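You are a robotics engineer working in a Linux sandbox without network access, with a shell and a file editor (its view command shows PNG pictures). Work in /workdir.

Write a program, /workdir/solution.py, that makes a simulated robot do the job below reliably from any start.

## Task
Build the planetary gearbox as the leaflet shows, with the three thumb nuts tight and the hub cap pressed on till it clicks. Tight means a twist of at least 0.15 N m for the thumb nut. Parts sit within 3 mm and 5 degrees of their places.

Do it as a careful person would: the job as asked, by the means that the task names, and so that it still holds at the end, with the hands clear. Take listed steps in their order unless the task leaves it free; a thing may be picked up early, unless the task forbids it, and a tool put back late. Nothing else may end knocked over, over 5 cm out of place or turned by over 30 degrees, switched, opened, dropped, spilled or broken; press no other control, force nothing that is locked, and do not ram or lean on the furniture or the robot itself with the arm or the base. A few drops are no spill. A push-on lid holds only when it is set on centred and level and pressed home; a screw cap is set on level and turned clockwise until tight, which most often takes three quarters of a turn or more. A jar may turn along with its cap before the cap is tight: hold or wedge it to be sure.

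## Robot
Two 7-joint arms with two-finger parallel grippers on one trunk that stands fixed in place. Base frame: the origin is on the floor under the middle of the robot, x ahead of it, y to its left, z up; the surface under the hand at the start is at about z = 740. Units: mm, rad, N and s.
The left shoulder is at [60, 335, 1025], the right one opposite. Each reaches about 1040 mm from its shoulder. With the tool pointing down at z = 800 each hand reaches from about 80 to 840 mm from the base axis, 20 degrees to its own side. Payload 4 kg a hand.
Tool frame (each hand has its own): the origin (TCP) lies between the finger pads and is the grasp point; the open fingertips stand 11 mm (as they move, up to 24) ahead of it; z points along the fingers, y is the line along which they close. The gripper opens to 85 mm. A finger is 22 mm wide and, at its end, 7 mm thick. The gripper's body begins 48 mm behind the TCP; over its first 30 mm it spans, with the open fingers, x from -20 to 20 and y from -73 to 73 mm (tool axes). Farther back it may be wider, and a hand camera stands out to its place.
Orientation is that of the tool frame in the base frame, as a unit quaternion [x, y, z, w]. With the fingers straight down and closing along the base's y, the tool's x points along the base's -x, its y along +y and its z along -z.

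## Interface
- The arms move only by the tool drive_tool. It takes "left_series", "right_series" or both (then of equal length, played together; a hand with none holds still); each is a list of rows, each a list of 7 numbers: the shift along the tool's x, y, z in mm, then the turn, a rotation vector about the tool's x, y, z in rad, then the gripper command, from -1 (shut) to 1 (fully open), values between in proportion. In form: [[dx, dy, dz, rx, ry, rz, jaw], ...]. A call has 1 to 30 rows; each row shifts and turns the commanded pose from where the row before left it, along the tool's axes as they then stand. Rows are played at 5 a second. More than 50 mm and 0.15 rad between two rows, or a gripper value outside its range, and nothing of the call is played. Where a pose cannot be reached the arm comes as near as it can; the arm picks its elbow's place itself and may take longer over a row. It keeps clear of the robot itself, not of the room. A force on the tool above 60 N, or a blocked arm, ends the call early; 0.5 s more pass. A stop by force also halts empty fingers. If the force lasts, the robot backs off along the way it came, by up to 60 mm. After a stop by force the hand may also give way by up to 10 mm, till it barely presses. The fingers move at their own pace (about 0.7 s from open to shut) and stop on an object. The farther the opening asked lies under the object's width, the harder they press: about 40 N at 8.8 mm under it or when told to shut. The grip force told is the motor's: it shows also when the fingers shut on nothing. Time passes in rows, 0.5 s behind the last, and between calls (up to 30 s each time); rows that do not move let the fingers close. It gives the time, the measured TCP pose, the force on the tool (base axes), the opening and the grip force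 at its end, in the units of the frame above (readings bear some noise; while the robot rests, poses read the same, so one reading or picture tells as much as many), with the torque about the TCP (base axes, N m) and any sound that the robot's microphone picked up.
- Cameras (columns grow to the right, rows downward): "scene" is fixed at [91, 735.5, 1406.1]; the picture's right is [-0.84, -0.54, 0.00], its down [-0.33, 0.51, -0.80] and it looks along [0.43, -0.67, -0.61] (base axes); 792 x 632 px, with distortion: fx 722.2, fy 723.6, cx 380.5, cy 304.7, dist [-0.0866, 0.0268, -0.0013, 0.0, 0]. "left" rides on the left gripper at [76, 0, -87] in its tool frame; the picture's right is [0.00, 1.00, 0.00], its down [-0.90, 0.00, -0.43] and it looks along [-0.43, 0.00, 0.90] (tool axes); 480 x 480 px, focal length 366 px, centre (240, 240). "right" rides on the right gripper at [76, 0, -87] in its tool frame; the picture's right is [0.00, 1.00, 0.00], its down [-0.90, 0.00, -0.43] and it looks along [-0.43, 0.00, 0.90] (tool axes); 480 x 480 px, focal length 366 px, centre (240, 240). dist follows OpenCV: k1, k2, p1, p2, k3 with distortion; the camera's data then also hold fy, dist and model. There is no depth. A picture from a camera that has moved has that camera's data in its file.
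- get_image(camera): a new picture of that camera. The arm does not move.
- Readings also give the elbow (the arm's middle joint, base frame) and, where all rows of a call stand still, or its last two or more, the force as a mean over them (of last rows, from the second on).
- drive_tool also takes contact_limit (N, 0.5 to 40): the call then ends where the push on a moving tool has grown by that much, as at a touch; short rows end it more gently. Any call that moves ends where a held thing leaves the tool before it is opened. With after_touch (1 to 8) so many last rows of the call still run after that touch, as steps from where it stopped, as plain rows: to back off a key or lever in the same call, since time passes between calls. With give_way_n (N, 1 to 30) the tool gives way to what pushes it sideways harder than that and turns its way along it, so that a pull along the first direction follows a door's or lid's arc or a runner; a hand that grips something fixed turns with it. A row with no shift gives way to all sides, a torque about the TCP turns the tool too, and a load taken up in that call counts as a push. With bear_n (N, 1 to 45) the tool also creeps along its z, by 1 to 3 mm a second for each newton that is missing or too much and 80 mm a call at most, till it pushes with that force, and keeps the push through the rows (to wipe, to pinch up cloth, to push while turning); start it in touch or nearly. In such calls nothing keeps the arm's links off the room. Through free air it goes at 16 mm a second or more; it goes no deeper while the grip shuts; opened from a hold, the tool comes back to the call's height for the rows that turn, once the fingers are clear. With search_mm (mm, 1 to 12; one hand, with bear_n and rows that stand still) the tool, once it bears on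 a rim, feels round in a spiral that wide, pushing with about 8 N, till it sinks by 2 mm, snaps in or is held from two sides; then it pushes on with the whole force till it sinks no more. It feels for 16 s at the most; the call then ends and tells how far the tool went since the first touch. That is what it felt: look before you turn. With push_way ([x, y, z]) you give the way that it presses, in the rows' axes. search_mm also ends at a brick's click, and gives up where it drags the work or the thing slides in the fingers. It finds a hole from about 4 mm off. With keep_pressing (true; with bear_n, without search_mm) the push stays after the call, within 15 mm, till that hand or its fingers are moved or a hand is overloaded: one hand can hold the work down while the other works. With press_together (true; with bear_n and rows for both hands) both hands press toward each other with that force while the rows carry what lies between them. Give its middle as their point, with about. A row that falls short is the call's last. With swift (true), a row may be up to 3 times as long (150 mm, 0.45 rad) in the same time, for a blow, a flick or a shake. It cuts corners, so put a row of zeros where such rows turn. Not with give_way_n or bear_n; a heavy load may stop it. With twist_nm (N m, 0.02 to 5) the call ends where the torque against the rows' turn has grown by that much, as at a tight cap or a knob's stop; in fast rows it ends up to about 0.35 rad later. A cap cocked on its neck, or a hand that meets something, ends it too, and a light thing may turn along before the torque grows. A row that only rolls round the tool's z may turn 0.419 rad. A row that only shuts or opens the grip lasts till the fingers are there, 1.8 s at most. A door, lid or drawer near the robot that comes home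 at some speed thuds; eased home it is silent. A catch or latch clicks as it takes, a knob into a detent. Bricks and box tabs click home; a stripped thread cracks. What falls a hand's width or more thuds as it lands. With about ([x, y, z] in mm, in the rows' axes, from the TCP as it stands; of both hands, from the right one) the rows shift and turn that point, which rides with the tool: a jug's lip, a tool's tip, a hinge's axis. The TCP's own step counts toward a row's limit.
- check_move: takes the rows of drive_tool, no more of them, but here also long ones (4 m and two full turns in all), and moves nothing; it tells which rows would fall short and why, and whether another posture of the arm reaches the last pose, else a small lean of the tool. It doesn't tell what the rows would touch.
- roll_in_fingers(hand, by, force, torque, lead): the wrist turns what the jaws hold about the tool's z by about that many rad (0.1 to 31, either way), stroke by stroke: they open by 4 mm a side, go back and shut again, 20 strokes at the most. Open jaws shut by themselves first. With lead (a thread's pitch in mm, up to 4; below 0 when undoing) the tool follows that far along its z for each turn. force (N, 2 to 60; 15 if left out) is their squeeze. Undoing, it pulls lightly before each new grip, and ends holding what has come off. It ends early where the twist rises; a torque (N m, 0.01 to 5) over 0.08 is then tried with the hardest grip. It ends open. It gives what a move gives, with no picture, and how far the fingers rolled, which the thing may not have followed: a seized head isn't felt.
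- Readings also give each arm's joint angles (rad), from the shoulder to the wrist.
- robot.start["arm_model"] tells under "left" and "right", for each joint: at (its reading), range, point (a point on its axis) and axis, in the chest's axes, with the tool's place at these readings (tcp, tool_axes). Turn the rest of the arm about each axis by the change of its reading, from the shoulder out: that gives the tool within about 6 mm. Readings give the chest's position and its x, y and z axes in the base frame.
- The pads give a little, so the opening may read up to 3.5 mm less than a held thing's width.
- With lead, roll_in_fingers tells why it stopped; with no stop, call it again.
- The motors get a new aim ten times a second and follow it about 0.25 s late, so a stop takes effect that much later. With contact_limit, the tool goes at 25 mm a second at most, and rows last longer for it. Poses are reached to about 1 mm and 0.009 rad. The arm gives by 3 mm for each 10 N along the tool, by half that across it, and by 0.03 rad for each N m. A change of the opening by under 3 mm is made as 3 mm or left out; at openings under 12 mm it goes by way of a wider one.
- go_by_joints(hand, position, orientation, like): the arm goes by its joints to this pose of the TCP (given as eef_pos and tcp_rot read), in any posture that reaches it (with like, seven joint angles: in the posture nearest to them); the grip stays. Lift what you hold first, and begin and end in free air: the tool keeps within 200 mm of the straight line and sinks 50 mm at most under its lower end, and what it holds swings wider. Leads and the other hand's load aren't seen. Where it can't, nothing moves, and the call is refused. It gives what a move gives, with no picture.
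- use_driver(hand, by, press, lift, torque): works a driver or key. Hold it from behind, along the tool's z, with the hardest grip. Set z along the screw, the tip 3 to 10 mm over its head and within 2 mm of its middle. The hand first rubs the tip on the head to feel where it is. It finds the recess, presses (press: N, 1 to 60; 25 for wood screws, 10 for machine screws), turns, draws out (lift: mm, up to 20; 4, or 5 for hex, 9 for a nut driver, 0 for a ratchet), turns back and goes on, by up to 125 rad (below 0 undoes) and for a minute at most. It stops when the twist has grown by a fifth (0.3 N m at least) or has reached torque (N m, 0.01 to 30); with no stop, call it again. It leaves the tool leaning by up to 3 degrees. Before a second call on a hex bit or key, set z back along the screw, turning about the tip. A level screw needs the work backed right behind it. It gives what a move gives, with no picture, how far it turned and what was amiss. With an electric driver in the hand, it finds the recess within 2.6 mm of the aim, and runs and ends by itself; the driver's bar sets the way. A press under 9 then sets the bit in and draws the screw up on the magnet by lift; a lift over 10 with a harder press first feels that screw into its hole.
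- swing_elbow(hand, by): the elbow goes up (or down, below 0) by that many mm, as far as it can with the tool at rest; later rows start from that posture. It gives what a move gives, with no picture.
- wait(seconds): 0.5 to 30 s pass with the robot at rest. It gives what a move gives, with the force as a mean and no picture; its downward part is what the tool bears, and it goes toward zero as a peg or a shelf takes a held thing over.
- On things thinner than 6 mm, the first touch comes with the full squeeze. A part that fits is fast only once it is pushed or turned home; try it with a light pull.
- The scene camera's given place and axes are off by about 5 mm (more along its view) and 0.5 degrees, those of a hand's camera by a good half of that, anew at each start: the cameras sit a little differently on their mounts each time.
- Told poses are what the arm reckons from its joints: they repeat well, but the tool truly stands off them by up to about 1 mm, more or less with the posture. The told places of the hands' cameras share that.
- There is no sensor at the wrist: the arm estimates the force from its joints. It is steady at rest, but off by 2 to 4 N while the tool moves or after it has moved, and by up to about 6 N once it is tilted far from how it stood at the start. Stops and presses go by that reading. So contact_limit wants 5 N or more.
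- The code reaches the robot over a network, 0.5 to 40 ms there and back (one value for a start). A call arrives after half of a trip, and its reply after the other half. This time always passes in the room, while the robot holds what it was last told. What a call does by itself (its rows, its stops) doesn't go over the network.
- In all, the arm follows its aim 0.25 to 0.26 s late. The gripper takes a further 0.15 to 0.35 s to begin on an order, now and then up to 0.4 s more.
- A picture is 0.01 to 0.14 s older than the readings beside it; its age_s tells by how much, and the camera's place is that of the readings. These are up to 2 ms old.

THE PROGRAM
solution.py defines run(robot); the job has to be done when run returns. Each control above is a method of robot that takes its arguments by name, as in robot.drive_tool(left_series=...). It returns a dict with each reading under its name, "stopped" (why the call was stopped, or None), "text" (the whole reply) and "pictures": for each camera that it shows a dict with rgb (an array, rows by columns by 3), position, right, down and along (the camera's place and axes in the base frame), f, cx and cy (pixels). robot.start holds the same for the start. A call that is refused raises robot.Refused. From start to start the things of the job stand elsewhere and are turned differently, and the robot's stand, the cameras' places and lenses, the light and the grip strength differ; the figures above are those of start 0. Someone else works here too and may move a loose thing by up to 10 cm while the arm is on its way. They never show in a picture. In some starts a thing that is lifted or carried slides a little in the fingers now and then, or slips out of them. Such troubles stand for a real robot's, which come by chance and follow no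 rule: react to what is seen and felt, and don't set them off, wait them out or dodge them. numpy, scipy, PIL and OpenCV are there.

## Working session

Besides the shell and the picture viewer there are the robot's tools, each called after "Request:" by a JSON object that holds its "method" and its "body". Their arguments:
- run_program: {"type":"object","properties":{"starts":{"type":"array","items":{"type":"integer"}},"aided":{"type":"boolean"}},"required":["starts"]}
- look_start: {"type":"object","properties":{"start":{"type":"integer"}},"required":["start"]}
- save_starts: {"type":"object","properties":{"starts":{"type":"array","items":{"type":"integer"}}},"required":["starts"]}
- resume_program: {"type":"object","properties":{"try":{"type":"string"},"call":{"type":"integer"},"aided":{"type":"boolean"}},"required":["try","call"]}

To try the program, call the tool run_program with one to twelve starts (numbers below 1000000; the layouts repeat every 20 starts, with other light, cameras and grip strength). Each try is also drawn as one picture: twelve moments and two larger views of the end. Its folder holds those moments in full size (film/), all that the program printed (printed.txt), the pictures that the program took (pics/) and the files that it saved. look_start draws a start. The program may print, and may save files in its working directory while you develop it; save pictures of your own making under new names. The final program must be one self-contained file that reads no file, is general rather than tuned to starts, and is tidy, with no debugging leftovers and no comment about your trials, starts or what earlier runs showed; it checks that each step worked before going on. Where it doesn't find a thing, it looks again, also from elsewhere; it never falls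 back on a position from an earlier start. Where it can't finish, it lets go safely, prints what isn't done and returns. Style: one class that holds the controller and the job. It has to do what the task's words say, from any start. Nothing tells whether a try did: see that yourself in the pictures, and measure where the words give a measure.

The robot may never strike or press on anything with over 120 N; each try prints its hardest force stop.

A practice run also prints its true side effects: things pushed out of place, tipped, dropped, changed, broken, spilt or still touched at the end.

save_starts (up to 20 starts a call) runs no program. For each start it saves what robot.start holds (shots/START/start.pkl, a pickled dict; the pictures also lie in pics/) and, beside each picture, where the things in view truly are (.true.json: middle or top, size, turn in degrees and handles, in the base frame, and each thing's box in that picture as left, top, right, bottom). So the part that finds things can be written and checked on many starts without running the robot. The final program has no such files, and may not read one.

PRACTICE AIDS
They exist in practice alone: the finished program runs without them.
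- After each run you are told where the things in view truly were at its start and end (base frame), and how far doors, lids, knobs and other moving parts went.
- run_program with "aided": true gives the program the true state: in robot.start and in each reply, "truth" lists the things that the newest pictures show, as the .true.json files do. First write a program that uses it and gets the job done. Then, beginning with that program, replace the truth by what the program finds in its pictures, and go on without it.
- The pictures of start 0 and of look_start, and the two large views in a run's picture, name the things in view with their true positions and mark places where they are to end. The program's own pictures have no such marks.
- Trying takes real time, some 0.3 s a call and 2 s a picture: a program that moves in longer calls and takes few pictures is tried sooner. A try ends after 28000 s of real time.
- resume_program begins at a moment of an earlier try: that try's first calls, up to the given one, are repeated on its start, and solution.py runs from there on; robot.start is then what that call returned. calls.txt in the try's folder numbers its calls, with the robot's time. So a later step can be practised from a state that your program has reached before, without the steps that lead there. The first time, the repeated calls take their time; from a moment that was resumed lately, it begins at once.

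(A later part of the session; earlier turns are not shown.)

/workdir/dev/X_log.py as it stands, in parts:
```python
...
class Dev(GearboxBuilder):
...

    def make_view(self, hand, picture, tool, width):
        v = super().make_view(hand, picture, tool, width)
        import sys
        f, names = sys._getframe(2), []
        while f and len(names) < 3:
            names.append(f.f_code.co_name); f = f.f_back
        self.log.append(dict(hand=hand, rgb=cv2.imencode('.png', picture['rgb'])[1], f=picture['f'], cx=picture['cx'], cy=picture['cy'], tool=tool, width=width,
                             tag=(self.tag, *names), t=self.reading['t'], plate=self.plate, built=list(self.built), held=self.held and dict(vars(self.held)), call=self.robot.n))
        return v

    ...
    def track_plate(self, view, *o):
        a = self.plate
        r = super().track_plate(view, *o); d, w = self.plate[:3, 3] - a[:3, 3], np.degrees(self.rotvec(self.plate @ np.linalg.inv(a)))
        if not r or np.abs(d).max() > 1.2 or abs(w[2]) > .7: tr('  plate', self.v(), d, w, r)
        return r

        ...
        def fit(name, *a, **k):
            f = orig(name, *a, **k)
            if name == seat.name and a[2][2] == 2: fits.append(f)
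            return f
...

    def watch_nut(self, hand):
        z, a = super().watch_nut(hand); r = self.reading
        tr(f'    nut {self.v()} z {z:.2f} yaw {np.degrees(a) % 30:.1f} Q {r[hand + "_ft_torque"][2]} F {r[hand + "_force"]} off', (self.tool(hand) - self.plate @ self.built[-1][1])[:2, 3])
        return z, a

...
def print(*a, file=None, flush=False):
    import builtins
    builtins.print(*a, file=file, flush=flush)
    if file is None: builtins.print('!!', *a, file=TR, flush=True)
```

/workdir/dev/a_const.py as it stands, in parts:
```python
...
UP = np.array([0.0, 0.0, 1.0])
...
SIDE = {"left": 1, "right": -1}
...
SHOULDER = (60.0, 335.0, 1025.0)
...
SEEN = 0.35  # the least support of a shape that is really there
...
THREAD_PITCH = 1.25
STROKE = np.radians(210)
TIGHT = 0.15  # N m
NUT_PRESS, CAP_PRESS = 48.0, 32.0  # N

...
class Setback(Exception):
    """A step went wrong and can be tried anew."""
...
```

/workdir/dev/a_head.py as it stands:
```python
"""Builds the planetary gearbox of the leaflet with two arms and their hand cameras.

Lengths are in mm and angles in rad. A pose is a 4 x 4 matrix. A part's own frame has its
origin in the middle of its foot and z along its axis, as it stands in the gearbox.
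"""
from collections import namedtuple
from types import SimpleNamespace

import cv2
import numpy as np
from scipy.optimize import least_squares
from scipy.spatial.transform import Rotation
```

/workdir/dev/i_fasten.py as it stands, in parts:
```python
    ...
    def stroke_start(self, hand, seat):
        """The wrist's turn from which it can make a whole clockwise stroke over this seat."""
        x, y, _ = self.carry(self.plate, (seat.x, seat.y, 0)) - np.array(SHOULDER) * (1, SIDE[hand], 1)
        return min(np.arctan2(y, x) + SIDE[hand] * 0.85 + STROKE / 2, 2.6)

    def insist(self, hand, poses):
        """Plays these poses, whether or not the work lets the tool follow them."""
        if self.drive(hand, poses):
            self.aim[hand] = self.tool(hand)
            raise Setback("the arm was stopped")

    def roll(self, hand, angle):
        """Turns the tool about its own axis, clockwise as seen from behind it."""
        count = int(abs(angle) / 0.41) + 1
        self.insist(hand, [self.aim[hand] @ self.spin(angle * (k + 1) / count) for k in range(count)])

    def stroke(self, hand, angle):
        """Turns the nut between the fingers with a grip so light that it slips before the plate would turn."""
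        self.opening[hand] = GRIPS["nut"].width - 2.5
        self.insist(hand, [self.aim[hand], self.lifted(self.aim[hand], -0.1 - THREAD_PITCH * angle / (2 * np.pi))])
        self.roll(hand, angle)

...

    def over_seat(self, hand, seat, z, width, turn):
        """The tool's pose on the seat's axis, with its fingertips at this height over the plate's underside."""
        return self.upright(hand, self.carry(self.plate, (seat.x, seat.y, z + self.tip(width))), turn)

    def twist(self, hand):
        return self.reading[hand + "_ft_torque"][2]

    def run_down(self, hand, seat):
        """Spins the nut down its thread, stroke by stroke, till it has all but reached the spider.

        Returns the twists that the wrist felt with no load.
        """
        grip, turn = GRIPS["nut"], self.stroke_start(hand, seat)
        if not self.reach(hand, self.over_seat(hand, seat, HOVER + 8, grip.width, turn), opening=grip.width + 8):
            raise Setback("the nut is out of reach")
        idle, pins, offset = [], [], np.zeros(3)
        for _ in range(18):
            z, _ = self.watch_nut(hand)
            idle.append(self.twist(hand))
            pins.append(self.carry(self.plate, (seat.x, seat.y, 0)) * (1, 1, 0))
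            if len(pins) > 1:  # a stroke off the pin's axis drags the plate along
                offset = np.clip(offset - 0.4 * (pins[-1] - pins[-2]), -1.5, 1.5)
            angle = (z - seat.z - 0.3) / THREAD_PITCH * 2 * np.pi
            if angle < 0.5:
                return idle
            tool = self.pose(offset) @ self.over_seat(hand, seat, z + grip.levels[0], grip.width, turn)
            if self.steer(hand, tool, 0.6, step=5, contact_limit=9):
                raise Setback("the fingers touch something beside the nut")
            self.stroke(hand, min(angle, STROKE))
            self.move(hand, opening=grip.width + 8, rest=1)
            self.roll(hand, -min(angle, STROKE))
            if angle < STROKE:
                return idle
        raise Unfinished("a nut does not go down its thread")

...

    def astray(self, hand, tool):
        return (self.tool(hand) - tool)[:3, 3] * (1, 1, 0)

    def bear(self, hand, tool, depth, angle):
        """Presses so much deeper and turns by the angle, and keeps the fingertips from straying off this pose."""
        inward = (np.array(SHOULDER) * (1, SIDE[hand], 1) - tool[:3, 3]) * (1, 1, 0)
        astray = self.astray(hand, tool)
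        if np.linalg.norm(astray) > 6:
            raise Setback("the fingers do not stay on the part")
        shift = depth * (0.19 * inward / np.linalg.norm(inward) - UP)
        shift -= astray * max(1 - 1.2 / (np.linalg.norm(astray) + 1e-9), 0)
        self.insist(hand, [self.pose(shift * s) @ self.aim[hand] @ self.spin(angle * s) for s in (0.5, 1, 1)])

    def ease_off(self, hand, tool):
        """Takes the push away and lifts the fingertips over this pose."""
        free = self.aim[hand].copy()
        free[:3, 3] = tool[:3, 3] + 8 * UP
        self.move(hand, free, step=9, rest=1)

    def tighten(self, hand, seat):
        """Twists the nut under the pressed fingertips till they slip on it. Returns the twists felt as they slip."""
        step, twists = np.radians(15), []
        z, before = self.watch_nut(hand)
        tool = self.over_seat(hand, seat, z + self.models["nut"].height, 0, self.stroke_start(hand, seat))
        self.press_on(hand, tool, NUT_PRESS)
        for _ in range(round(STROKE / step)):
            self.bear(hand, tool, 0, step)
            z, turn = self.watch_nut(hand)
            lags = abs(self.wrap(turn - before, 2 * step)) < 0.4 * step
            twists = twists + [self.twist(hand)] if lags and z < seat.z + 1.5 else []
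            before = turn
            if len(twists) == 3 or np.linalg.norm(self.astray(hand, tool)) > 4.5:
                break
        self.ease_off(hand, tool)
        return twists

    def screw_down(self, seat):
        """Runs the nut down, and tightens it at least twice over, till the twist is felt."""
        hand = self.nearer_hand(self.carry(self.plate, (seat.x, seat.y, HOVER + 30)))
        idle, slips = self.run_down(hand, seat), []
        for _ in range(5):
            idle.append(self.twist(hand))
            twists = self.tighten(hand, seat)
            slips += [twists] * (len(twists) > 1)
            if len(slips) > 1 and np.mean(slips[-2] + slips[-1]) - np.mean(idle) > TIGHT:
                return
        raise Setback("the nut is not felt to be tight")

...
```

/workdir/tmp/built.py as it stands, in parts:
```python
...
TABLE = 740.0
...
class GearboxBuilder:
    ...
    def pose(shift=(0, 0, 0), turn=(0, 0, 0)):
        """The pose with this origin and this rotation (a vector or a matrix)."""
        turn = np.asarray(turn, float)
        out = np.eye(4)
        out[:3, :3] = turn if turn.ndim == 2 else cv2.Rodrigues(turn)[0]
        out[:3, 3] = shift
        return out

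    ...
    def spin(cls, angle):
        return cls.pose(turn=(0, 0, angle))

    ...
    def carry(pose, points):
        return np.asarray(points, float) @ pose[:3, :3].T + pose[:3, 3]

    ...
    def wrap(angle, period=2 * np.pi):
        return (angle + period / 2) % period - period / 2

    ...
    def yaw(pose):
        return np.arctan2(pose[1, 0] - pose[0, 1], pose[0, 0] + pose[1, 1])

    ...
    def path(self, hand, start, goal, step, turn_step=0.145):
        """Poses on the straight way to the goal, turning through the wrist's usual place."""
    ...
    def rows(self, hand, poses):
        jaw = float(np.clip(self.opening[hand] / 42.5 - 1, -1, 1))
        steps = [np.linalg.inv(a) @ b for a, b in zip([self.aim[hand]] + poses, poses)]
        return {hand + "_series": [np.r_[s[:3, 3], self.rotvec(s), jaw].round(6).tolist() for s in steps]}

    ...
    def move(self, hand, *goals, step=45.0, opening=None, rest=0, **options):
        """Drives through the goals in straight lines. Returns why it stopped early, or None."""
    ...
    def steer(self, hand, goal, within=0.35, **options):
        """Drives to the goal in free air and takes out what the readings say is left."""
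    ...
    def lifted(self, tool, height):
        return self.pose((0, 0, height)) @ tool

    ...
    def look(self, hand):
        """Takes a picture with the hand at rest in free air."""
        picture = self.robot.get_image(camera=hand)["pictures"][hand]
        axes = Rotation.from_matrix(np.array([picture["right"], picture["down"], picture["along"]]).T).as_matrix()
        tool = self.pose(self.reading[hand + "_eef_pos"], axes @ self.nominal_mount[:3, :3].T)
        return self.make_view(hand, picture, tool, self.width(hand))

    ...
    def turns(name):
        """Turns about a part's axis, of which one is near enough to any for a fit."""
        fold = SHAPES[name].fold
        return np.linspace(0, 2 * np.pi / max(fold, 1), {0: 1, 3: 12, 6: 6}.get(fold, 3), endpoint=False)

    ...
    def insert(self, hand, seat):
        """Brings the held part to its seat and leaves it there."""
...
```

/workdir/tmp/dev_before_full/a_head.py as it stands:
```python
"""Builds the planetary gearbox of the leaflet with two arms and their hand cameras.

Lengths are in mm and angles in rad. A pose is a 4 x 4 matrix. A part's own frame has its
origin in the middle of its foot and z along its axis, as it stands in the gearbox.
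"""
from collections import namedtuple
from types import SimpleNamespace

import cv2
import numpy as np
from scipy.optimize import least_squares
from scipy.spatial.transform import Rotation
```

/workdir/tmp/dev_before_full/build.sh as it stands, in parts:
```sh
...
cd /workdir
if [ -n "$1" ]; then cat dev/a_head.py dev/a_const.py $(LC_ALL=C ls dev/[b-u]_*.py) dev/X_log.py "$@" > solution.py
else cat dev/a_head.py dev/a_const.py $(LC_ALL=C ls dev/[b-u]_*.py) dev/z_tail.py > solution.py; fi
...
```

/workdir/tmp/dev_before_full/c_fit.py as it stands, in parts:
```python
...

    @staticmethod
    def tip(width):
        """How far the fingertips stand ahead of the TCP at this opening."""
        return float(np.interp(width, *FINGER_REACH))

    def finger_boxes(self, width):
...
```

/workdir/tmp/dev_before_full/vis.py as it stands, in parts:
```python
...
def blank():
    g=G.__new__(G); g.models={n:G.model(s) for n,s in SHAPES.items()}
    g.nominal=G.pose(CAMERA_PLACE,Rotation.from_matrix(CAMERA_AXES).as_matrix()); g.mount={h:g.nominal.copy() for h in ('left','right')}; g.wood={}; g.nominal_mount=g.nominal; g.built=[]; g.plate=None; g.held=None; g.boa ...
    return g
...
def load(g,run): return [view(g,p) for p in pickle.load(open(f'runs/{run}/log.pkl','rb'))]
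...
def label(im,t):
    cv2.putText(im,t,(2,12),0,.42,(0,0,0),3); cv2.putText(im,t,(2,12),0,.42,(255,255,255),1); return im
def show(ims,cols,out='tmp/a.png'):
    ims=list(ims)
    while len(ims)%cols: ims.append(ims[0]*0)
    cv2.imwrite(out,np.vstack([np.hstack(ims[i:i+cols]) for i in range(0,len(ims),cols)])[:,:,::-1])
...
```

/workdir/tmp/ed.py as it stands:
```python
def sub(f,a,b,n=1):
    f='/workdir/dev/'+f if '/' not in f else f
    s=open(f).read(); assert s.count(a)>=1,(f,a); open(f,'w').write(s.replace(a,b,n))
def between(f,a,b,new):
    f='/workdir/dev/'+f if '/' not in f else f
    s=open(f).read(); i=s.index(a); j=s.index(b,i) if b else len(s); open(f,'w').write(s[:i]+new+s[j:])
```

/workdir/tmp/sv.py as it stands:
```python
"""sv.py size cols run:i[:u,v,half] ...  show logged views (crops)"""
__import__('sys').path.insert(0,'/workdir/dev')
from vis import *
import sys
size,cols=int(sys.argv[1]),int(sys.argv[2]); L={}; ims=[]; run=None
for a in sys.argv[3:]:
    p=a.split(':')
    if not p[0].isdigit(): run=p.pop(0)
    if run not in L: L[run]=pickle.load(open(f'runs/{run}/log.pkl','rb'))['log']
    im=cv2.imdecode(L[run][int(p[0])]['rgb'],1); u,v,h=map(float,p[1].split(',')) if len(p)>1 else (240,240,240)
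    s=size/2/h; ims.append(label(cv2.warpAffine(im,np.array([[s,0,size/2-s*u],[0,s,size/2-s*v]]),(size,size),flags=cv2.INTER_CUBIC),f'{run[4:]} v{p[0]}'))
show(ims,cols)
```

```bash
cd /workdir && cat > tmp/e1.py <<'EOF'
from ed import sub, between
between('i_fasten.py','    def watch_nut','    def over_seat','''    def watch_nut(self, hand, seat, heights=(0,)):
        """Measures the nut on its pin, at about one of these heights over its seat. Returns its height and turn."""
        view, slack = self.look(hand), (0.2, 0.2, 1.5 if len(heights) > 1 else 0.2, 0.005, 0.005, 0.2)
        if not self.track_plate(view):
            raise Setback("the plate is not where it was")
        guesses = [self.plate @ self.pose((seat.x, seat.y, seat.z + z), (0, 0, turn))
                   for z in heights for turn in self.turns("nut")]
        best = self.best(self.fit("nut", guess, [view], slack, (3, 2, 1.5, 1, 1)) for guess in guesses)
        if best.support < SEEN - 0.1 * (len(heights) == 1):
            raise Setback("the nut is not seen on its pin")
        seen = np.linalg.inv(self.plate) @ best.pose
        self.built[-1] = "nut", self.pose((seat.x, seat.y, seen[2, 3]), (0, 0, self.yaw(seen)))
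        return seen[2, 3], self.yaw(seen)

''')
between('i_fasten.py','        idle, pins, offset','    def astray','''        idle, pins, offset, left = [], [], np.zeros(3), 0.4
        for _ in range(18):
            z, _ = self.watch_nut(hand, seat, (0, 2.5, 5, 7))
            idle.append(self.twist(hand))
            pins.append(self.carry(self.plate, (seat.x, seat.y, 0)) * (1, 1, 0))
            if z < seat.z + left:
                return idle
            if len(pins) > 1:  # a stroke off the pin's axis drags the plate along
                offset = np.clip(offset - 0.4 * (pins[-1] - pins[-2]), -1.5, 1.5)
            tool = self.pose(offset) @ self.over_seat(hand, seat, z + grip.levels[0], grip.width, turn)
            if self.steer(hand, tool, 0.6, step=5, contact_limit=9):
                raise Setback("the fingers touch something beside the nut")
            angle = min((z - seat.z - 0.2) / THREAD_PITCH * 2 * np.pi, STROKE)
            left = 0.4 if angle == STROKE else 1.0
            self.stroke(hand, angle)
            self.move(hand, opening=grip.width + 8, rest=1)
            self.roll(hand, -angle)
        raise Setback("the nut does not go down its thread")

    def press_on(self, hand, tool, force):
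        """Sets the shut fingertips on what lies just under this pose, and presses with the force."""
        self.move(hand, self.lifted(self.aim[hand], max(tool[2, 3] + 6 - self.aim[hand][2, 3], 0)), step=8)
        self.move(hand, self.lifted(tool, 6), rest=1)
        self.move(hand, opening=0, rest=1)
        self.steer(hand, self.lifted(tool, 2))
        for _ in range(9):
            if self.bear(hand, tool, force, 0) < 1.5:
                break
        if self.reading[hand + "_force"][2] < 0.8 * force:
            raise Setback("the fingers find nothing to press on")

''')
between('i_fasten.py','    def bear','    def ease_off','''    def bear(self, hand, tool, force, angle):
        """Keeps the fingertips on this pose with the force, and turns them by the angle. Returns how much deeper it aims."""
        inward = (np.array(SHOULDER) * (1, SIDE[hand], 1) - tool[:3, 3]) * (1, 1, 0)
        astray = self.astray(hand, tool)
        if np.linalg.norm(astray) > 6 or self.tool(hand)[2, 3] < tool[2, 3] - 6:
            raise Setback("the fingers do not stay on the part")
        room = ARM_GIVE - (self.tool(hand) - self.aim[hand])[2, 3]
        depth = min((0.2 if angle else 0.55) * (force - self.reading[hand + "_force"][2]), 8, room)
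        shift = depth * (0.19 * inward / np.linalg.norm(inward) - UP)
        shift -= astray * max(1 - 1.2 / (np.linalg.norm(astray) + 1e-9), 0)
        self.insist(hand, [self.pose(shift * s) @ self.aim[hand] @ self.spin(angle * s) for s in (0.5, 1, 1)])
        return depth

''')
between('i_fasten.py','        step, twists = np','    def screw_down','''        step, twists = np.radians(15), []
        _, before = self.watch_nut(hand, seat)
        tool = self.over_seat(hand, seat, seat.z + self.models["nut"].height, 0, self.stroke_start(hand, seat))
        self.press_on(hand, tool, NUT_PRESS)
        for _ in range(round(STROKE / step)):
            self.bear(hand, tool, NUT_PRESS, step)
            _, turn = self.watch_nut(hand, seat)
            lags = abs(self.wrap(turn - before, 2 * step)) < 0.6 * step
            twists, before = twists + [self.twist(hand)] if lags else [], turn
            if len(twists) == 3 or np.linalg.norm(self.astray(hand, tool)) > 4.5:
                break
        self.ease_off(hand, tool)
        return twists

''')
sub('a_const.py','NUT_PRESS, CAP_PRESS = 48.0, 32.0  # N','NUT_PRESS, CAP_PRESS = 45.0, 32.0  # N\nARM_GIVE = 36.0  # how far the aim may lie under the pressing tool before the arm counts as blocked')
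sub('c_fit.py','''    def make_view(''','''    @staticmethod
    def best(fits):
        return max(fits, key=lambda fit: fit.support)

    def make_view(''')
sub('X_log.py','''    def watch_nut(self, hand):
        z, a = super().watch_nut(hand); r''','''    def watch_nut(self, hand, *args):
        z, a = super().watch_nut(hand, *args); r''')
EOF
PYTHONPATH=tmp python3 tmp/e1.py; sed -n '88,118p' runs/024_start0/trace.txt | cut -c1-170; sed -n '112,140p' runs/024_start13/trace.txt | cut -c1-170
python3 tmp/sv.py 320 4 024_start0:77:240,290,90 78:240,240,90 79:240,240,90 90:240,240,90 024_start13:110:240,290,90 111:240,240,90 112:240,240,90 024_start3:99:240,240,90
```

```text
  plan left seats cost 0.5/0.0 open 27 turn [-0. -0.  0.] in tool [-0.  -0.  34.2] 
  pick v75 True w 14.0 grip 39.6
  held v76 shift [-0.44  0.03 -0.03] turn [ 0.   0.1 -0.1] s0.58 
  lower gap 32.8 [-0.17 -0.06] [-0.2   0.14] turn [ 0.  0. 81.]
  held v77 shift [ 0.04 -0.03 -0.  ] turn [0.  0.1 0. ] s0.58 
  lower gap 0.2 [-0.3   0.25] [-0.23  0.16] turn [ 0.  0. 81.]
  held v78 shift [-1.54 -0.06 -1.18] turn [-0.  -5.7 -0.3] s0.50 SLID
  review v79 SEATED [-0.09 -0.12  0.01] tilt 0.7 s0.65 [9, 6, 6, 4]
== 10 call 266 t333 real 292
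spacer
  inspect v81 [536. 459. 756.] [536.12 459.12 740.04] tilt 0 s0.68
  plan left seats cost 0.5/0.0 open 27 turn [ 0. -0. -1.] in tool [-0.  -0.  34.2] 
  pick v82 True w 14.0 grip 39.7
  held v83 shift [-0.32 -0.06 -0.01] turn [-0.   0.  -0.1] s0.70 
  lower gap 0.5 [-0.37  0.65] [0.45 0.04] turn [-0.  0. 22.]
  held v84 shift [ 0.1  -0.03  0.02] turn [-0.   0.1 -0.2] s0.49 
  review v85 SEATED [-0.29  0.2  -0.79] tilt 0.6 s0.66 [9, 6, 7, 4]
== 11 call 289 t362 real 321
spacer
  inspect v87 [527. 200. 756.] [526.96 200.46 748.76] tilt 0 s0.66
  plan left seats cost 0.4/0.1 open 27 turn [  0.  -0. -30.] in tool [-0.  -0.  34.2] 
  pick v88 True w 14.0 grip 40.3
  held v89 shift [-0.73  0.   -0.05] turn [-0.   0.  -0.1] s0.51 
  lower gap -0.3 [ 0.52 -0.23] [-0.01  0.27] turn [  0.   0. -38.]
  held v90 shift [-1.87 -0.07 -1.59] turn [-0.  -8.7 -0.4] s0.56 SLID
  review v91 SEATED [-0.18  0.14 -0.38] tilt 0.8 s0.68 [10, 6, 6, 4]
== 12 call 312 t388 real 355
spider
  inspect v93 [ 590. -309.  756.] [ 590.01 -310.19  753.69] tilt 0 s0.48
  plan right seats cost 0.8/0.1 open 76.5 turn [ -0.   0. -40.] in tool [-0.   15.25 19.48] 
  pick v94 True w 63.6 grip 39.5
  plan left seats cost 5.0/4.5 open 27 turn [-0. -0. -0.] in tool [-0.  -0.  34.2] 
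  pick v97 True w 14.0 grip 29.2
  held v98 shift [-0.33 -0.04 -0.04] turn [0.  0.  0.1] s0.59 
  lower gap -0.4 [-0.2   0.23] [-0.32 -0.06] turn [  1.   0. -83.]
  held v99 shift [-1.47  0.16 -2.03] turn [-0.1 -6.3 -1. ] s0.50 SLID
  review v100 SEATED [ 0.01 -0.23 -0.49] tilt 0.9 s0.71 [19, 27, 26, 27]
== 10 call 371 t471 real 434
spacer
  inspect v102 [339. 284. 756.] [338.44 275.02 748.38] tilt 0 s0.61
  plan left seats cost 6.0/5.8 open 27 turn [-0.  0. 90.] in tool [ 0.  -0.  34.2] 
  pick v103 True w 14.0 grip 28.6
  held v104 shift [-0.12  0.09 -0.01] turn [0.  0.1 0. ] s0.67 
  lower gap 0.4 [-0.15  0.32] [ 0.26 -0.05] turn [-0.  0. 37.]
  held v105 shift [-1.84  0.02 -1.19] turn [ 0.1 -8.   0.9] s0.57 SLID
  review v106 SEATED [ 0.13  0.06 -0.62] tilt 0.6 s0.68 [19, 27, 26, 27]
== 11 call 394 t499 real 471
spacer
  inspect v108 [481. 182. 756.] [478.56 179.68 749.17] tilt 0 s0.65
  plan left seats cost 0.5/0.0 open 27 turn [ 0. -0. -0.] in tool [-0.  -0.  34.2] 
  pick v109 True w 14.0 grip 29.4
  held v110 shift [-0.26  0.01 -0.01] turn [-0.   0.1  0.2] s0.58 
  lower gap 0.3 [0.13 0.04] [0.09 0.07] turn [  0.   0. -23.]
  held v111 shift [3.06 0.08 3.87] turn [ 0.  15.9  0.2] s0.50 SLID
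  review v112 SEATED [ 0.11 -0.13 -0.17] tilt 1.1 s0.70 [18, 27, 26, 26]
== 12 call 414 t521 real 503
spider
  inspect v114 [ 504. -281.  756.] [ 502.56 -282.28  754.15] tilt 0 s0.51
  plan right seats cost 0.8/0.1 open 76.5 turn [-0.  0. 21.] in tool [  0.   -15.25  19.48] 
  pick v115 True w 63.6 grip 28.8
```

View /workdir/tmp/a.png

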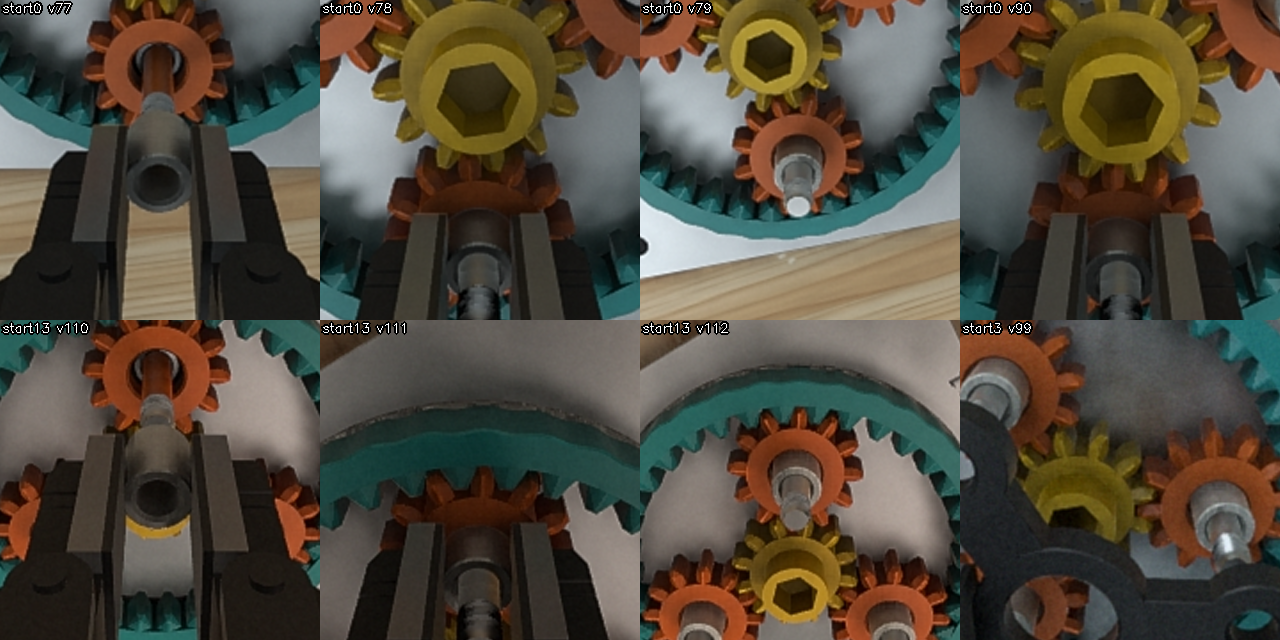

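```bash
cd /workdir && sed -n '28,48p' runs/024_start13/trace.txt | cut -c1-200; sed -n '109,120p;272,285p' runs/024_start8/trace.txt | cut -c1-200
python3 tmp/sv.py 320 4 024_start13:41 42 44 45 024_start8:92 93 94 216 218 219 221 222
```

```text
== 2 call 118 t148 real 121
bearing
  inspect v38 [304. 332. 756.] [305.65 330.37 754.42] tilt 0 s0.86
  plan left SHIFT cost 11.0/2.7 open 35 turn [  8.  12. 114.] in tool [ 9.73  0.   25.55] to [510. 520. 740.] r[  -0.   -0. -120.] turn [12. -0. -0.] 2s
  pick v39 True w 22.0 grip 28.5
  inspect v41 [510. 520. 748.] [510.43 520.3  740.57] tilt 0 s0.81
  plan left seats cost 0.2/0.0 open 35 turn [ 0. -0.  6.] in tool [-0.   -0.   25.62] 
  pick v42 False w 35.2 grip 0.0
  inspect v44 [510. 520. 744.] [516.7  521.25 740.31] tilt 0 s0.79
  plan left seats cost 0.3/0.1 open 35 turn [  0.  -0. -20.] in tool [-0.   -0.   25.62] 
    #152 t191 drive_tool {} pos[517.7 521.3 771.4] F[-0.2  1.7  0.8] w10.4 stop=stopped in row 1 (left hand): the held thing left the tool; the commanded pose is now the measured one
  pick v45 False w 35.2 grip 0.2
  inspect v47 [517. 521. 744.] [511.71 524.02 740.18] tilt 0 s0.82
  plan left seats cost 0.3/0.1 open 35 turn [ 0. -0. 37.] in tool [-0.   -0.   25.62] 
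  pick v48 True w 22.0 grip 29.0
  held v49 shift [-0.1   0.17 -0.04] turn [ 0.  -0.1  1.2] s0.90 
  lower gap 0.9 [0.4  0.12] [0.44 0.1 ] turn [-0. -0. 37.]
  held v50 shift [ 0.   -0.   -0.02] turn [-0.   0.   0.8] s0.62 
  review v51 SEATED [-0.01  0.08 -0.07] tilt 0.2 s0.83 []
== 3 call 176 t221 real 180
bearing
== 11 call 317 t389 real 350
spacer
  inspect v92 [295. 299. 756.] [283.07 300.61 746.9 ] tilt 90 s0.56
  plan left SHIFT cost 13.5/5.7 open 27 turn [34. 38. 82.] in tool [-3.14 -0.   32.78] to [430. 120. 740.] r[ -0.  -0. -90.] turn [-43.   6. -14.] 5s
  pick v93 False w 27.2 grip 0.1
  inspect v94 [292. 300. 747.] None
  survey left v98 30
  inspect v100 [266. 240. 756.] [261.43 232.07 746.46] tilt 87 s0.64
  plan left SHIFT cost 10.5/3.2 open 27 turn [-53.   5.  -7.] in tool [ 1.03  0.   32.66] to [390.  80. 740.] r[0. 0. 0.] turn [34. -0.  0.] 5s
  pick v101 True w 14.0 grip 37.1
  inspect v103 [390.  80. 748.] [391.16  78.72 739.21] tilt 0 s0.66
  plan left seats cost 0.8/0.2 open 27 turn [ 0. -0. -0.] in tool [-0.  -0.  34.2] 
cap
  inspect v215 [ 281. -335.  756.] [ 277.74 -335.25  755.31] tilt 173 s0.67
  short right short: row 1, 2, 3, 4, 5, 6, 7 (row 1: joint 4 at its end (1 is at the shoulder); short by 28.0 mm and 0.873 rad; another postur
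  plan right SHIFT cost 31.5/9.6 open 35 turn [-39.  10. -27.] in tool [-0.04  0.   15.37] to [370.  -27.6 751. ] r[-87.8 -23.5 -23.5] turn [57. -0. -0.] 3s
  pick v216 False w 34.9 grip 0.0
  inspect v218 [ 277. -336.  748.] [ 277.65 -335.33  755.09] tilt 173 s0.69
  short right short: row 1, 2, 3, 4, 5, 6, 7 (row 1: joint 4 at its end (1 is at the shoulder); short by 29.0 mm and 0.855 rad; another postur
  plan right SHIFT cost 32.6/10.4 open 35 turn [40. 17. 27.] in tool [-1.23  0.   16.81] to [390.  -32.4 751. ] r[ 87.8 -23.5  23.5] turn [-43.   0.   0.] 3s
  pick v219 True w 22.0 grip 38.6
  inspect v221 [390. -32. 759.] [388.6  -31.59 751.31] tilt 90 s0.57
  plan left SHIFT cost 11.3/4.2 open 35 turn [33.  2.  4.] in tool [-11.76  -0.    27.16] to [410. 100. 740.] r[0. 0. 0.] turn [-57.   0.   0.] 6s
  pick v222 True w 21.6 grip 38.2
  inspect v224 [410. 100. 748.] [410.36  99.26 739.45] tilt 0 s0.66
  plan left seats cost 0.4/0.1 open 35 turn [ 0. -0.  1.] in tool [-0.   -0.   30.62] 
```

View /workdir/tmp/a.png

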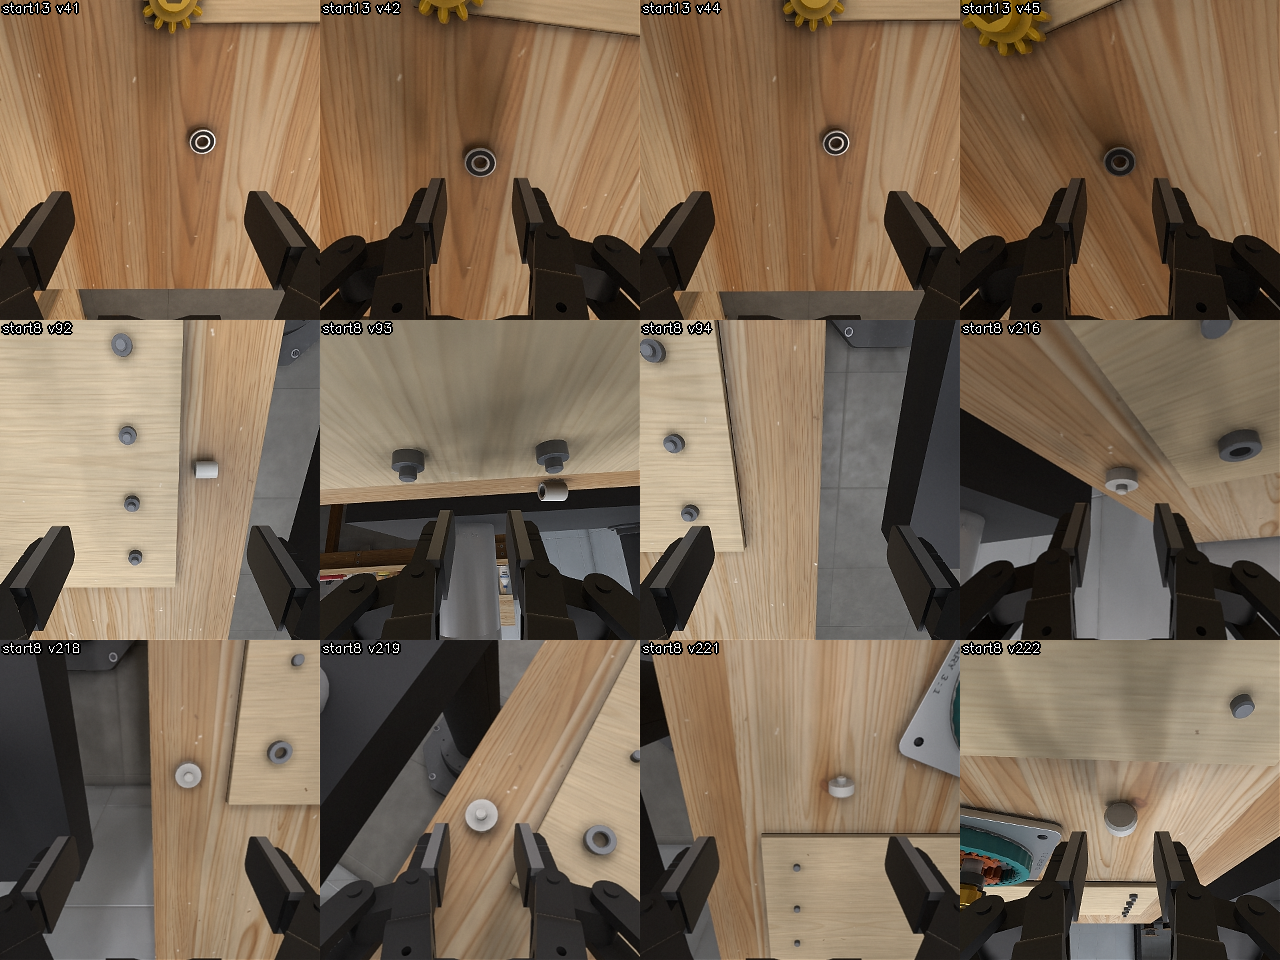

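```bash
cd /workdir && cat > tmp/calls.py <<'EOF'
"""calls.py run vIndex n  |  calls.py run #call n"""
import sys,pickle,numpy as np
np.set_printoptions(suppress=True,linewidth=200,precision=2)
d=pickle.load(open(f'/workdir/runs/{sys.argv[1]}/log.pkl','rb'))
a=sys.argv[2]; c=int(a[1:]) if a[0]=='#' else d['log'][int(a)]['call']
for n,name,kw,o in d['calls']:
    if c<=n<=c+int(sys.argv[3]):
        h=kw.get('hand') or ('left' if 'left_series' in kw else 'right')
        if name=='check_move': print(n,name,o['text'][:200]); continue
        r=np.array(kw.get(h+'_series',[[0]*7]))
        print(n,h[0],name[:5],len(r),r[:,:6].sum(0).round(1),f'j{(r[-1,6]+1)*42.5:.0f}',{k:v for k,v in kw.items() if 'series' not in k and k in('contact_limit','bear_n')},'t',o['t'],o[h+'_eef_pos'],'F',o[h+'_force'],'w',o[h+'_width'],o[h+'_grasp_force'],(o['stopped'] or '')[:90], o.get('heard') or '', o[h+'_elbow'] if len(sys.argv)>4 else '', o[h+'_joint angles'] if len(sys.argv)>4 else '')
EOF
python3 tmp/calls.py 024_start13 42 5; echo; python3 tmp/calls.py 024_start13 45 5; echo;  python3 tmp/calls.py 024_start13 48 5; echo; python3 tmp/calls.py 024_start8 216 5; echo;  python3 tmp/calls.py 024_start1 '#34' 10 j
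```

```text
140 l drive 7 [ 0.2 -0.2 36.  -0.  -0.  -0. ] j35 {'contact_limit': 9.0} t 177.7 [511.7, 520.5, 768.9] F [1.1, 1.2, 2.3] w 35.2 0.1    
141 l drive 1 [0. 0. 0. 0. 0. 0.] j10 {} t 179.4 [512.4, 521.0, 770.9] F [1.4, 1.3, 4.1] w 10.0 0.1    
142 l drive 1 [0. 0. 0. 0. 0. 0.] j35 {} t 181.1 [512.1, 520.8, 770.9] F [1.0, 1.0, 0.8] w 35.2 0.0    
143 l drive 3 [  0.   0. -36.   0.   0.   0.] j35 {} t 182.2 [511.5, 520.8, 805.6] F [1.5, 2.8, 1.1] w 35.2 0.0    
144 l drive 4 [-57.5  25.5 -36.8   0.    0.    0.1] j85 {} t 183.7 [480.8, 575.3, 842.6] F [2.9, 0.8, 0.6] w 85.2 0.1    

151 l drive 7 [ 0.4  0.  36.  -0.  -0.  -0. ] j35 {'contact_limit': 9.0} t 189.2 [517.2, 520.9, 768.4] F [0.4, 1.5, 0.6] w 35.6 0.1    
152 l drive 1 [0. 0. 0. 0. 0. 0.] j10 {} t 191.0 [517.7, 521.3, 771.4] F [-0.2, 1.7, 0.8] w 10.4 0.1 stopped in row 1 (left hand): the held thing left the tool; the commanded pose is now the    
153 l drive 1 [0. 0. 0. 0. 0. 0.] j35 {} t 192.3 [517.7, 521.2, 771.3] F [-0.2, 2.3, 0.7] w 35.2 0.0    
154 l drive 3 [  0.   0. -36.   0.   0.   0.] j35 {} t 193.4 [517.6, 521.3, 807.4] F [0.2, 0.2, 0.1] w 35.2 0.2    
155 l drive 5 [-46.4  42.8 -31.2  -0.    0.   -0.4] j85 {} t 195.0 [486.4, 576.9, 838.8] F [2.9, 0.9, 0.8] w 85.2 0.1    

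162 l drive 7 [ 0.5 -0.1 36.   0.  -0.  -0. ] j35 {'contact_limit': 9.0} t 202.3 [512.3, 524.0, 765.6] F [1.7, 1.2, 1.7] w 35.2 0.0    
163 l drive 1 [0. 0. 0. 0. 0. 0.] j10 {} t 203.6 [512.3, 524.0, 765.6] F [1.8, 1.3, 1.7] w 22.0 28.7    
164 l drive 3 [ -0.  -0. -24.   0.   0.   0.] j10 {} t 204.7 [511.6, 523.7, 790.2] F [2.5, 1.3, -1.3] w 22.0 29.0    
165 l drive 19 [301.7 347.8 -39.6   0.    0.    0. ] j10 {} t 209.0 [415.1, 74.6, 828.4] F [0.3, 1.7, 0.3] w 22.0 28.5    

887 r drive 10 [-105.4   36.4   -7.4   -0.2    0.7   -0.5] j85 {} t 1149.9 [307.4, -390.7, 843.2] F [0.0, -0.5, -0.7] w 85.3 0.0    
889 r drive 5 [ 55. -65.   0.   0.   0.   0.] j85 {} t 1151.4 [257.2, -349.0, 847.6] F [-0.6, -0.6, 0.7] w 85.3 0.1    
890 r drive 2 [ -0.1   0.1 -82.4   0.    0.    0. ] j85 {} t 1152.8 [257.8, -348.8, 928.9] F [0.6, 0.4, -2.1] w 85.3 0.2    
891 r go_by 1 [0 0 0 0 0 0] j42 {} t 1155.8 [400.1, -389.4, 1000.1] F [-0.8, 0.5, -0.8] w 85.3 0.1    

35 r drive 11 [ 0.4 -5.9  0.   0.   0.   1.4] j85 {} t 49.6 [604.8, 92.0, 831.9] F [-0.9, 1.0, -1.1] w 85.2 0.0   [360.0, -94.1, 1202.1] [0.681, 1.134, 0.084, 0.63, -0.073, 1.382, -0.468]
37 r drive 11 [  -1.   -81.8 -230.     0.     0.    -1.4] j85 {} t 51.8 [560.3, 134.3, 988.0] F [0.1, 1.7, -1.4] w 85.2 0.1   [347.9, -70.1, 1187.0] [0.749, 1.175, -0.01, 0.038, 0.017, 1.929, 0.375]
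38 r drive 1 [0. 0. 0. 0. 0. 0.] j85 {} t 52.6 [560.3, 134.1, 987.9] F [0.1, 1.8, -1.3] w 85.2 0.1   [347.9, -70.1, 1187.0] [0.749, 1.175, -0.01, 0.038, 0.016, 1.929, 0.375]
39 r drive 1 [0. 0. 0. 0. 0. 0.] j85 {} t 53.3 [560.3, 134.1, 988.1] F [0.1, 1.8, -1.4] w 85.2 0.1   [348.0, -69.9, 1187.8] [0.749, 1.173, -0.01, 0.04, 0.016, 1.929, 0.375]
40 r drive 8 [-297.1  -49.2  -85.1    0.     0.    -0.4] j85 {} t 56.4 [437.2, -143.7, 1073.3] F [0.7, 0.7, -0.9] w 85.2 0.1   [166.9, -297.1, 1429.9] [0.347, 0.272, -0.143, 1.454, 0.033, 1.419, 1.079]
41 l drive 5 [185.6 -11.8 -78.6   0.    0.    0. ] j85 {} t 57.9 [410.8, 204.4, 1078.4] F [1.1, -0.9, -1.2] w 85.2 0.1   [125.1, 329.0, 1441.0] [0.106, 0.159, -0.279, 1.587, 0.045, 1.396, 1.187]
```

```bash
cd /workdir && python3 tmp/calls.py 024_start13 '#126' 14; python3 - <<'EOF'
import pickle
d=pickle.load(open('/workdir/runs/024_start13/log.pkl','rb'))
import collections
C=collections.Counter()
import glob,re
for f in glob.glob('/workdir/runs/024_*/log.pkl'):
    d=pickle.load(open(f,'rb'))
    for n,name,kw,o in d['calls']:
        if o.get('stopped'): C[re.sub(r'[\d.]+','N',o['stopped'])]+=1
for k,v in C.most_common(): print(v,k)
EOF
python3 tmp/calls.py 024_start8 '#880' 14;python3 tmp/calls.py 024_start1 '#24' 14 j
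```

```text
126 l drive 7 [ 0.1  0.2 36.   0.  -0.   0. ] j35 {'contact_limit': 9.0} t 159.0 [301.9, 328.7, 782.8] F [-0.6, 2.5, 2.7] w 35.6 0.0    
127 l drive 1 [0. 0. 0. 0. 0. 0.] j10 {} t 160.3 [301.9, 328.7, 782.8] F [-0.5, 2.7, 2.1] w 22.0 29.2    
128 l drive 3 [ -5.   -0.  -23.5   0.    0.    0. ] j10 {} t 161.5 [302.3, 328.6, 806.5] F [0.6, 0.7, -2.2] w 22.0 28.5    
129 l drive 18 [  75.7 -228.8    0.8    0.4   -0.     2. ] j10 {} t 165.6 [510.0, 524.2, 791.2] F [1.8, 0.5, 2.6] w 22.0 28.8    
130 l drive 10 [ 5.   0.1 23.5  0.   0.   0. ] j10 {'contact_limit': 7} t 168.1 [510.7, 524.8, 768.1] F [1.6, 0.8, 3.6] w 22.0 28.9    
131 l drive 1 [0. 0. 0. 0. 0. 0.] j32 {} t 169.2 [510.5, 524.9, 766.8] F [1.5, 1.9, 1.3] w 31.6 0.2    
132 l drive 3 [  0.   0. -36.   0.   0.   0.] j32 {} t 170.3 [510.3, 516.6, 801.9] F [3.4, 2.3, -0.4] w 31.6 0.0    
133 l drive 4 [-65.9  29.7 -33.6  -0.    0.2  -0. ] j85 {} t 172.1 [480.8, 574.8, 846.3] F [-0.6, 2.1, -0.5] w 85.2 0.0    
135 l drive 3 [ 55. -65.   0.   0.   0.   0.] j85 {} t 173.4 [545.6, 519.3, 845.5] F [0.9, 1.0, 0.1] w 85.2 0.0    
137 check_move every row is in reach
138 l drive 3 [-0.3 34.6 40.8  0.  -0.  -0.1] j35 {} t 175.7 [511.1, 520.2, 805.6] F [1.2, 0.5, 0.8] w 35.2 0.1    
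140 l drive 7 [ 0.2 -0.2 36.  -0.  -0.  -0. ] j35 {'contact_limit': 9.0} t 177.7 [511.7, 520.5, 768.9] F [1.1, 1.2, 2.3] w 35.2 0.1    
28 stopped in row N (right hand): the force on the tool changed by as much as was asked; the commanded pose now lies on the row's line, as far along as the tool got
21 stopped in row N (left hand): the force on the tool changed by as much as was asked; the commanded pose now lies on the row's line, as far along as the tool got
2 stopped in row N (right hand): the arm was blocked; the commanded pose is now the measured one
2 stopped in row N (right hand): the arm was blocked (forearm on something outside); the commanded pose is now the measured one
1 stopped in row N (left hand): the held thing left the tool; the commanded pose is now the measured one
1 stopped in row N (right hand): the force on the tool passed its limit at N N (the readings are from after the stop); the commanded pose is now the measured one
880 r go_by 1 [0 0 0 0 0 0] j42 {} t 1140.8 [400.0, -389.9, 1000.6] F [-0.8, -0.9, -2.0] w 85.3 0.1    
881 r drive 6 [  55.  -154.3  149.3    0.     0.    -0. ] j85 {} t 1142.8 [252.8, -337.6, 857.5] F [0.9, -0.6, 0.2] w 85.3 0.0    
883 check_move right hand would fall short: row 1, 2, 3, 4, 5, 6, 7 (row 1: joint 4 at its end (1 is at the shoulder); short by 28.0 mm and 0.873 rad; another posture of the arm reaches the last pose)
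884 check_move every row is in reach
885 r drive 9 [73.3 33.9 36.8  0.2 -0.7  0.5] j35 {} t 1147.0 [293.9, -306.1, 794.1] F [-1.0, -0.4, 2.7] w 34.9 0.0    
887 r drive 10 [-105.4   36.4   -7.4   -0.2    0.7   -0.5] j85 {} t 1149.9 [307.4, -390.7, 843.2] F [0.0, -0.5, -0.7] w 85.3 0.0    
889 r drive 5 [ 55. -65.   0.   0.   0.   0.] j85 {} t 1151.4 [257.2, -349.0, 847.6] F [-0.6, -0.6, 0.7] w 85.3 0.1    
890 r drive 2 [ -0.1   0.1 -82.4   0.    0.    0. ] j85 {} t 1152.8 [257.8, -348.8, 928.9] F [0.6, 0.4, -2.1] w 85.3 0.2    
891 r go_by 1 [0 0 0 0 0 0] j42 {} t 1155.8 [400.1, -389.4, 1000.1] F [-0.8, 0.5, -0.8] w 85.3 0.1    
892 r drive 8 [  53.4 -157.8  157.4    0.    -0.     0. ] j85 {} t 1158.0 [254.3, -340.0, 858.8] F [0.4, -1.6, -0.5] w 85.3 0.1    
894 check_move right hand would fall short: row 1, 2, 3, 4, 5, 6, 7 (row 1: joint 4 at its end (1 is at the shoulder); short by 29.0 mm and 0.855 rad; another posture of the arm reaches the last pose)
24 l drive 5 [-160.    0.    0.    0.    0.    0.] j85 {} t 35.2 [536.6, 354.5, 1065.2] F [1.4, -1.5, -1.4] w 85.2 0.0   [223.0, 350.1, 1412.1] [-0.089, 0.401, -0.049, 1.29, 0.012, 1.447, 1.62]
26 l drive 5 [-140.    0.    0.    0.    0.    0.] j85 {} t 36.9 [537.5, 494.5, 1065.1] F [1.0, -1.0, -1.3] w 85.2 0.1   [238.0, 399.9, 1399.9] [-0.344, 0.471, -0.01, 1.178, -0.002, 1.489, 1.911]
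28 l drive 5 [104.  137.4  65.    0.    0.    0. ] j85 {} t 38.6 [399.8, 390.1, 999.1] F [1.3, -0.4, 0.1] w 85.2 0.1   [116.1, 349.8, 1441.0] [-0.248, 0.141, -0.075, 1.866, 0.007, 1.127, 1.749]
29 r drive 13 [308.9 387.6  80.    0.    0.   -1.2] j85 {} t 42.6 [581.8, 104.3, 917.2] F [0.0, 0.5, -0.5] w 85.2 0.2   [364.1, -120.0, 1226.9] [0.62, 1.075, -0.325, 0.525, 0.286, 1.569, 1.988]
31 r drive 4 [-35.   0.  85.   0.   0.   0.] j85 {} t 44.1 [614.6, 91.4, 831.7] F [-0.8, 1.0, -0.2] w 85.2 0.0   [390.1, -122.1, 1183.0] [0.578, 1.19, -0.316, 0.545, 0.297, 1.438, 2.028]
33 r drive 10 [ 0.4 -5.3  0.   0.   0.   1.2] j85 {} t 46.7 [609.3, 88.0, 832.1] F [-1.8, 1.4, 0.4] w 85.2 0.1   [377.1, -113.0, 1198.1] [0.614, 1.148, -0.138, 0.609, 0.133, 1.393, 0.873]
35 r drive 11 [ 0.4 -5.9  0.   0.   0.   1.4] j85 {} t 49.6 [604.8, 92.0, 831.9] F [-0.9, 1.0, -1.1] w 85.2 0.0   [360.0, -94.1, 1202.1] [0.681, 1.134, 0.084, 0.63, -0.073, 1.382, -0.468]
37 r drive 11 [  -1.   -81.8 -230.     0.     0.    -1.4] j85 {} t 51.8 [560.3, 134.3, 988.0] F [0.1, 1.7, -1.4] w 85.2 0.1   [347.9, -70.1, 1187.0] [0.749, 1.175, -0.01, 0.038, 0.017, 1.929, 0.375]
38 r drive 1 [0. 0. 0. 0. 0. 0.] j85 {} t 52.6 [560.3, 134.1, 987.9] F [0.1, 1.8, -1.3] w 85.2 0.1   [347.9, -70.1, 1187.0] [0.749, 1.175, -0.01, 0.038, 0.016, 1.929, 0.375]
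```

```bash
cd /workdir && python3 tmp/calls.py 024_start17 '#822' 12 j; cat tmp/t26.py; cat > tmp/maps.py <<'EOF'
"""maps.py run:key ..."""
import sys; sys.path.insert(0,'/workdir/dev')
from vis import *
import zlib
def state(run,key):
    d=pickle.load(open(f'runs/{run}/log.pkl','rb')); g=blank(); vars(g).update(pickle.loads(zlib.decompress(d['states'][key][1]))); return g
if __name__=='__main__':
    ims=[]
    for a in sys.argv[1:]:
        run,key=a.split(':'); g=state(run,int(key) if key.isdigit() else key)
        h=g.heights()-TABLE; im=cv2.applyColorMap(np.clip(h*3.5,0,255).astype(np.uint8),cv2.COLORMAP_JET)[:,:,::-1].copy(); im[~g.top_of_table]//=2
        cols=np.flatnonzero(g.top_of_table.any(0)); rows=np.flatnonzero(g.top_of_table.any(1))
        print(run,'y',cols[[0,-1]]*2-700,'x',rows[[0,-1]]*2+150)
        ims.append(label(np.ascontiguousarray(im[::-1,::-1]),a))
    show(ims,2)
EOF
python3 tmp/maps.py 024_start17:16 024_start13:3 024_start8:0 024_start0:0
```

```text
823 r drive 3 [ 55. -65.   0.   0.   0.   0.] j85 {} t 1060.0 [299.4, -593.8, 851.0] F [-0.6, 0.6, 0.0] w 84.7 0.0   [60.8, -577.0, 1366.0] [-1.534, 0.641, -1.005, 2.066, 0.74, 0.843, 1.662]
825 check_move every row is in reach
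826 r drive 9 [-69.9  28.7  36.8  -0.1   0.8   0.3] j63 {} t 1062.9 [313.2, -612.1, 844.2] F [0.9, -0.3, 0.0] w 62.9 0.0 stopped in row 5 (right hand): the arm was blocked (forearm on something outside); the com  [13.7, -676.1, 1260.0] [-1.677, 0.991, -1.075, 1.696, 0.464, 1.182, 1.934]
827 r drive 2 [ 39.1   2.3 -76.4   0.    0.    0. ] j63 {} t 1063.8 [312.8, -610.4, 856.0] F [-0.6, 1.9, 0.4] w 62.9 0.1 stopped in row 2 (right hand): the arm was blocked; the commanded pose is now the measured  [11.9, -670.1, 1267.9] [-1.684, 0.969, -1.089, 1.693, 0.449, 1.201, 1.934]
828 r go_by 1 [0 0 0 0 0 0] j42 {} t 1068.3 [400.1, -389.9, 1000.4] F [0.0, 1.3, 0.0] w 62.9 0.1   [117.9, -347.1, 1441.1] [-0.201, 0.145, -0.023, 1.859, 0.002, 1.141, 1.747]
829 r drive 10 [-313.8  -48.5   98.7   -0.1    0.8    0.3] j63 {} t 1070.4 [342.9, -581.6, 870.2] F [-0.1, 2.9, -0.8] w 62.9 0.1 stopped in row 8 (right hand): the arm was blocked (forearm on something outside); the com  [210.9, -563.1, 1341.0] [-0.974, 0.719, 0.155, 1.66, -0.515, 1.349, 2.759]
830 r drive 6 [-66.   30.  -14.    0.1  -0.6  -0.2] j85 {} t 1072.1 [364.1, -653.9, 858.4] F [1.6, 0.7, 0.3] w 84.7 0.0   [236.0, -464.9, 1381.9] [-0.63, 0.55, 0.278, 1.796, -0.199, 0.827, 2.567]
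832 r drive 3 [ 55. -65.   0.   0.   0.   0.] j85 {} t 1073.4 [299.4, -598.3, 857.7] F [0.4, 2.8, -1.0] w 84.7 0.0   [194.0, -430.9, 1411.1] [-0.613, 0.405, 0.307, 2.073, -0.19, 0.693, 2.608]
834 check_move every row is in reach
"""offline: look_round maps + plans on logged data"""
__import__('sys').path.insert(0,'/workdir/dev')
from vis import *
import time
ims=[]
for r in ('013_start7','013_start12','013_start6'):
    g,V=load2(r); g.top_of_table=np.ones(MAP_SIZE,bool); g.bad_grasps=[]; g.working='left'
    views=[V[i] for i in range(2,18)]
    wide={h:[v for v in views if v.hand==h and v.tool[2,3]>1050] for h in SIDE}
    print(r,[len(w) for w in wide.values()])
    wood,seen=g.wood_map(views); g.chart_table(wood,seen)
    g.sightings=g.note_sightings(wide['left'])+g.note_sightings(wide['right'])
    g.boards=[g.find_board(h,wide[h]).pose for h in SIDE]; g.chart_ground(wood)
    for h in SIDE: g.survey(wide[h])
    H=g.heights()-740
    im=np.dstack([np.clip(H*6,0,255),g.top_of_table*90,np.clip((g.ground-740)*8,0,255)]).astype(np.uint8)
    for b in g.sightings:
        c=G.cells(b.place); cv2.circle(im,(int(c[1]),int(c[0])),3,(255,255,255),1)
    ims.append(im[::-1,::-1].copy())
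    pickle.dump({k:v for k,v in vars(g).items() if k not in('d','models')},open(f'tmp/map_{r}.pkl','wb'))
show(ims,2)
024_start17 y [-700  556] x [246 738]
024_start13 y [-634  698] x [198 684]
024_start8 y [-632  698] x [248 784]
024_start0 y [-634  698] x [298 854]
```

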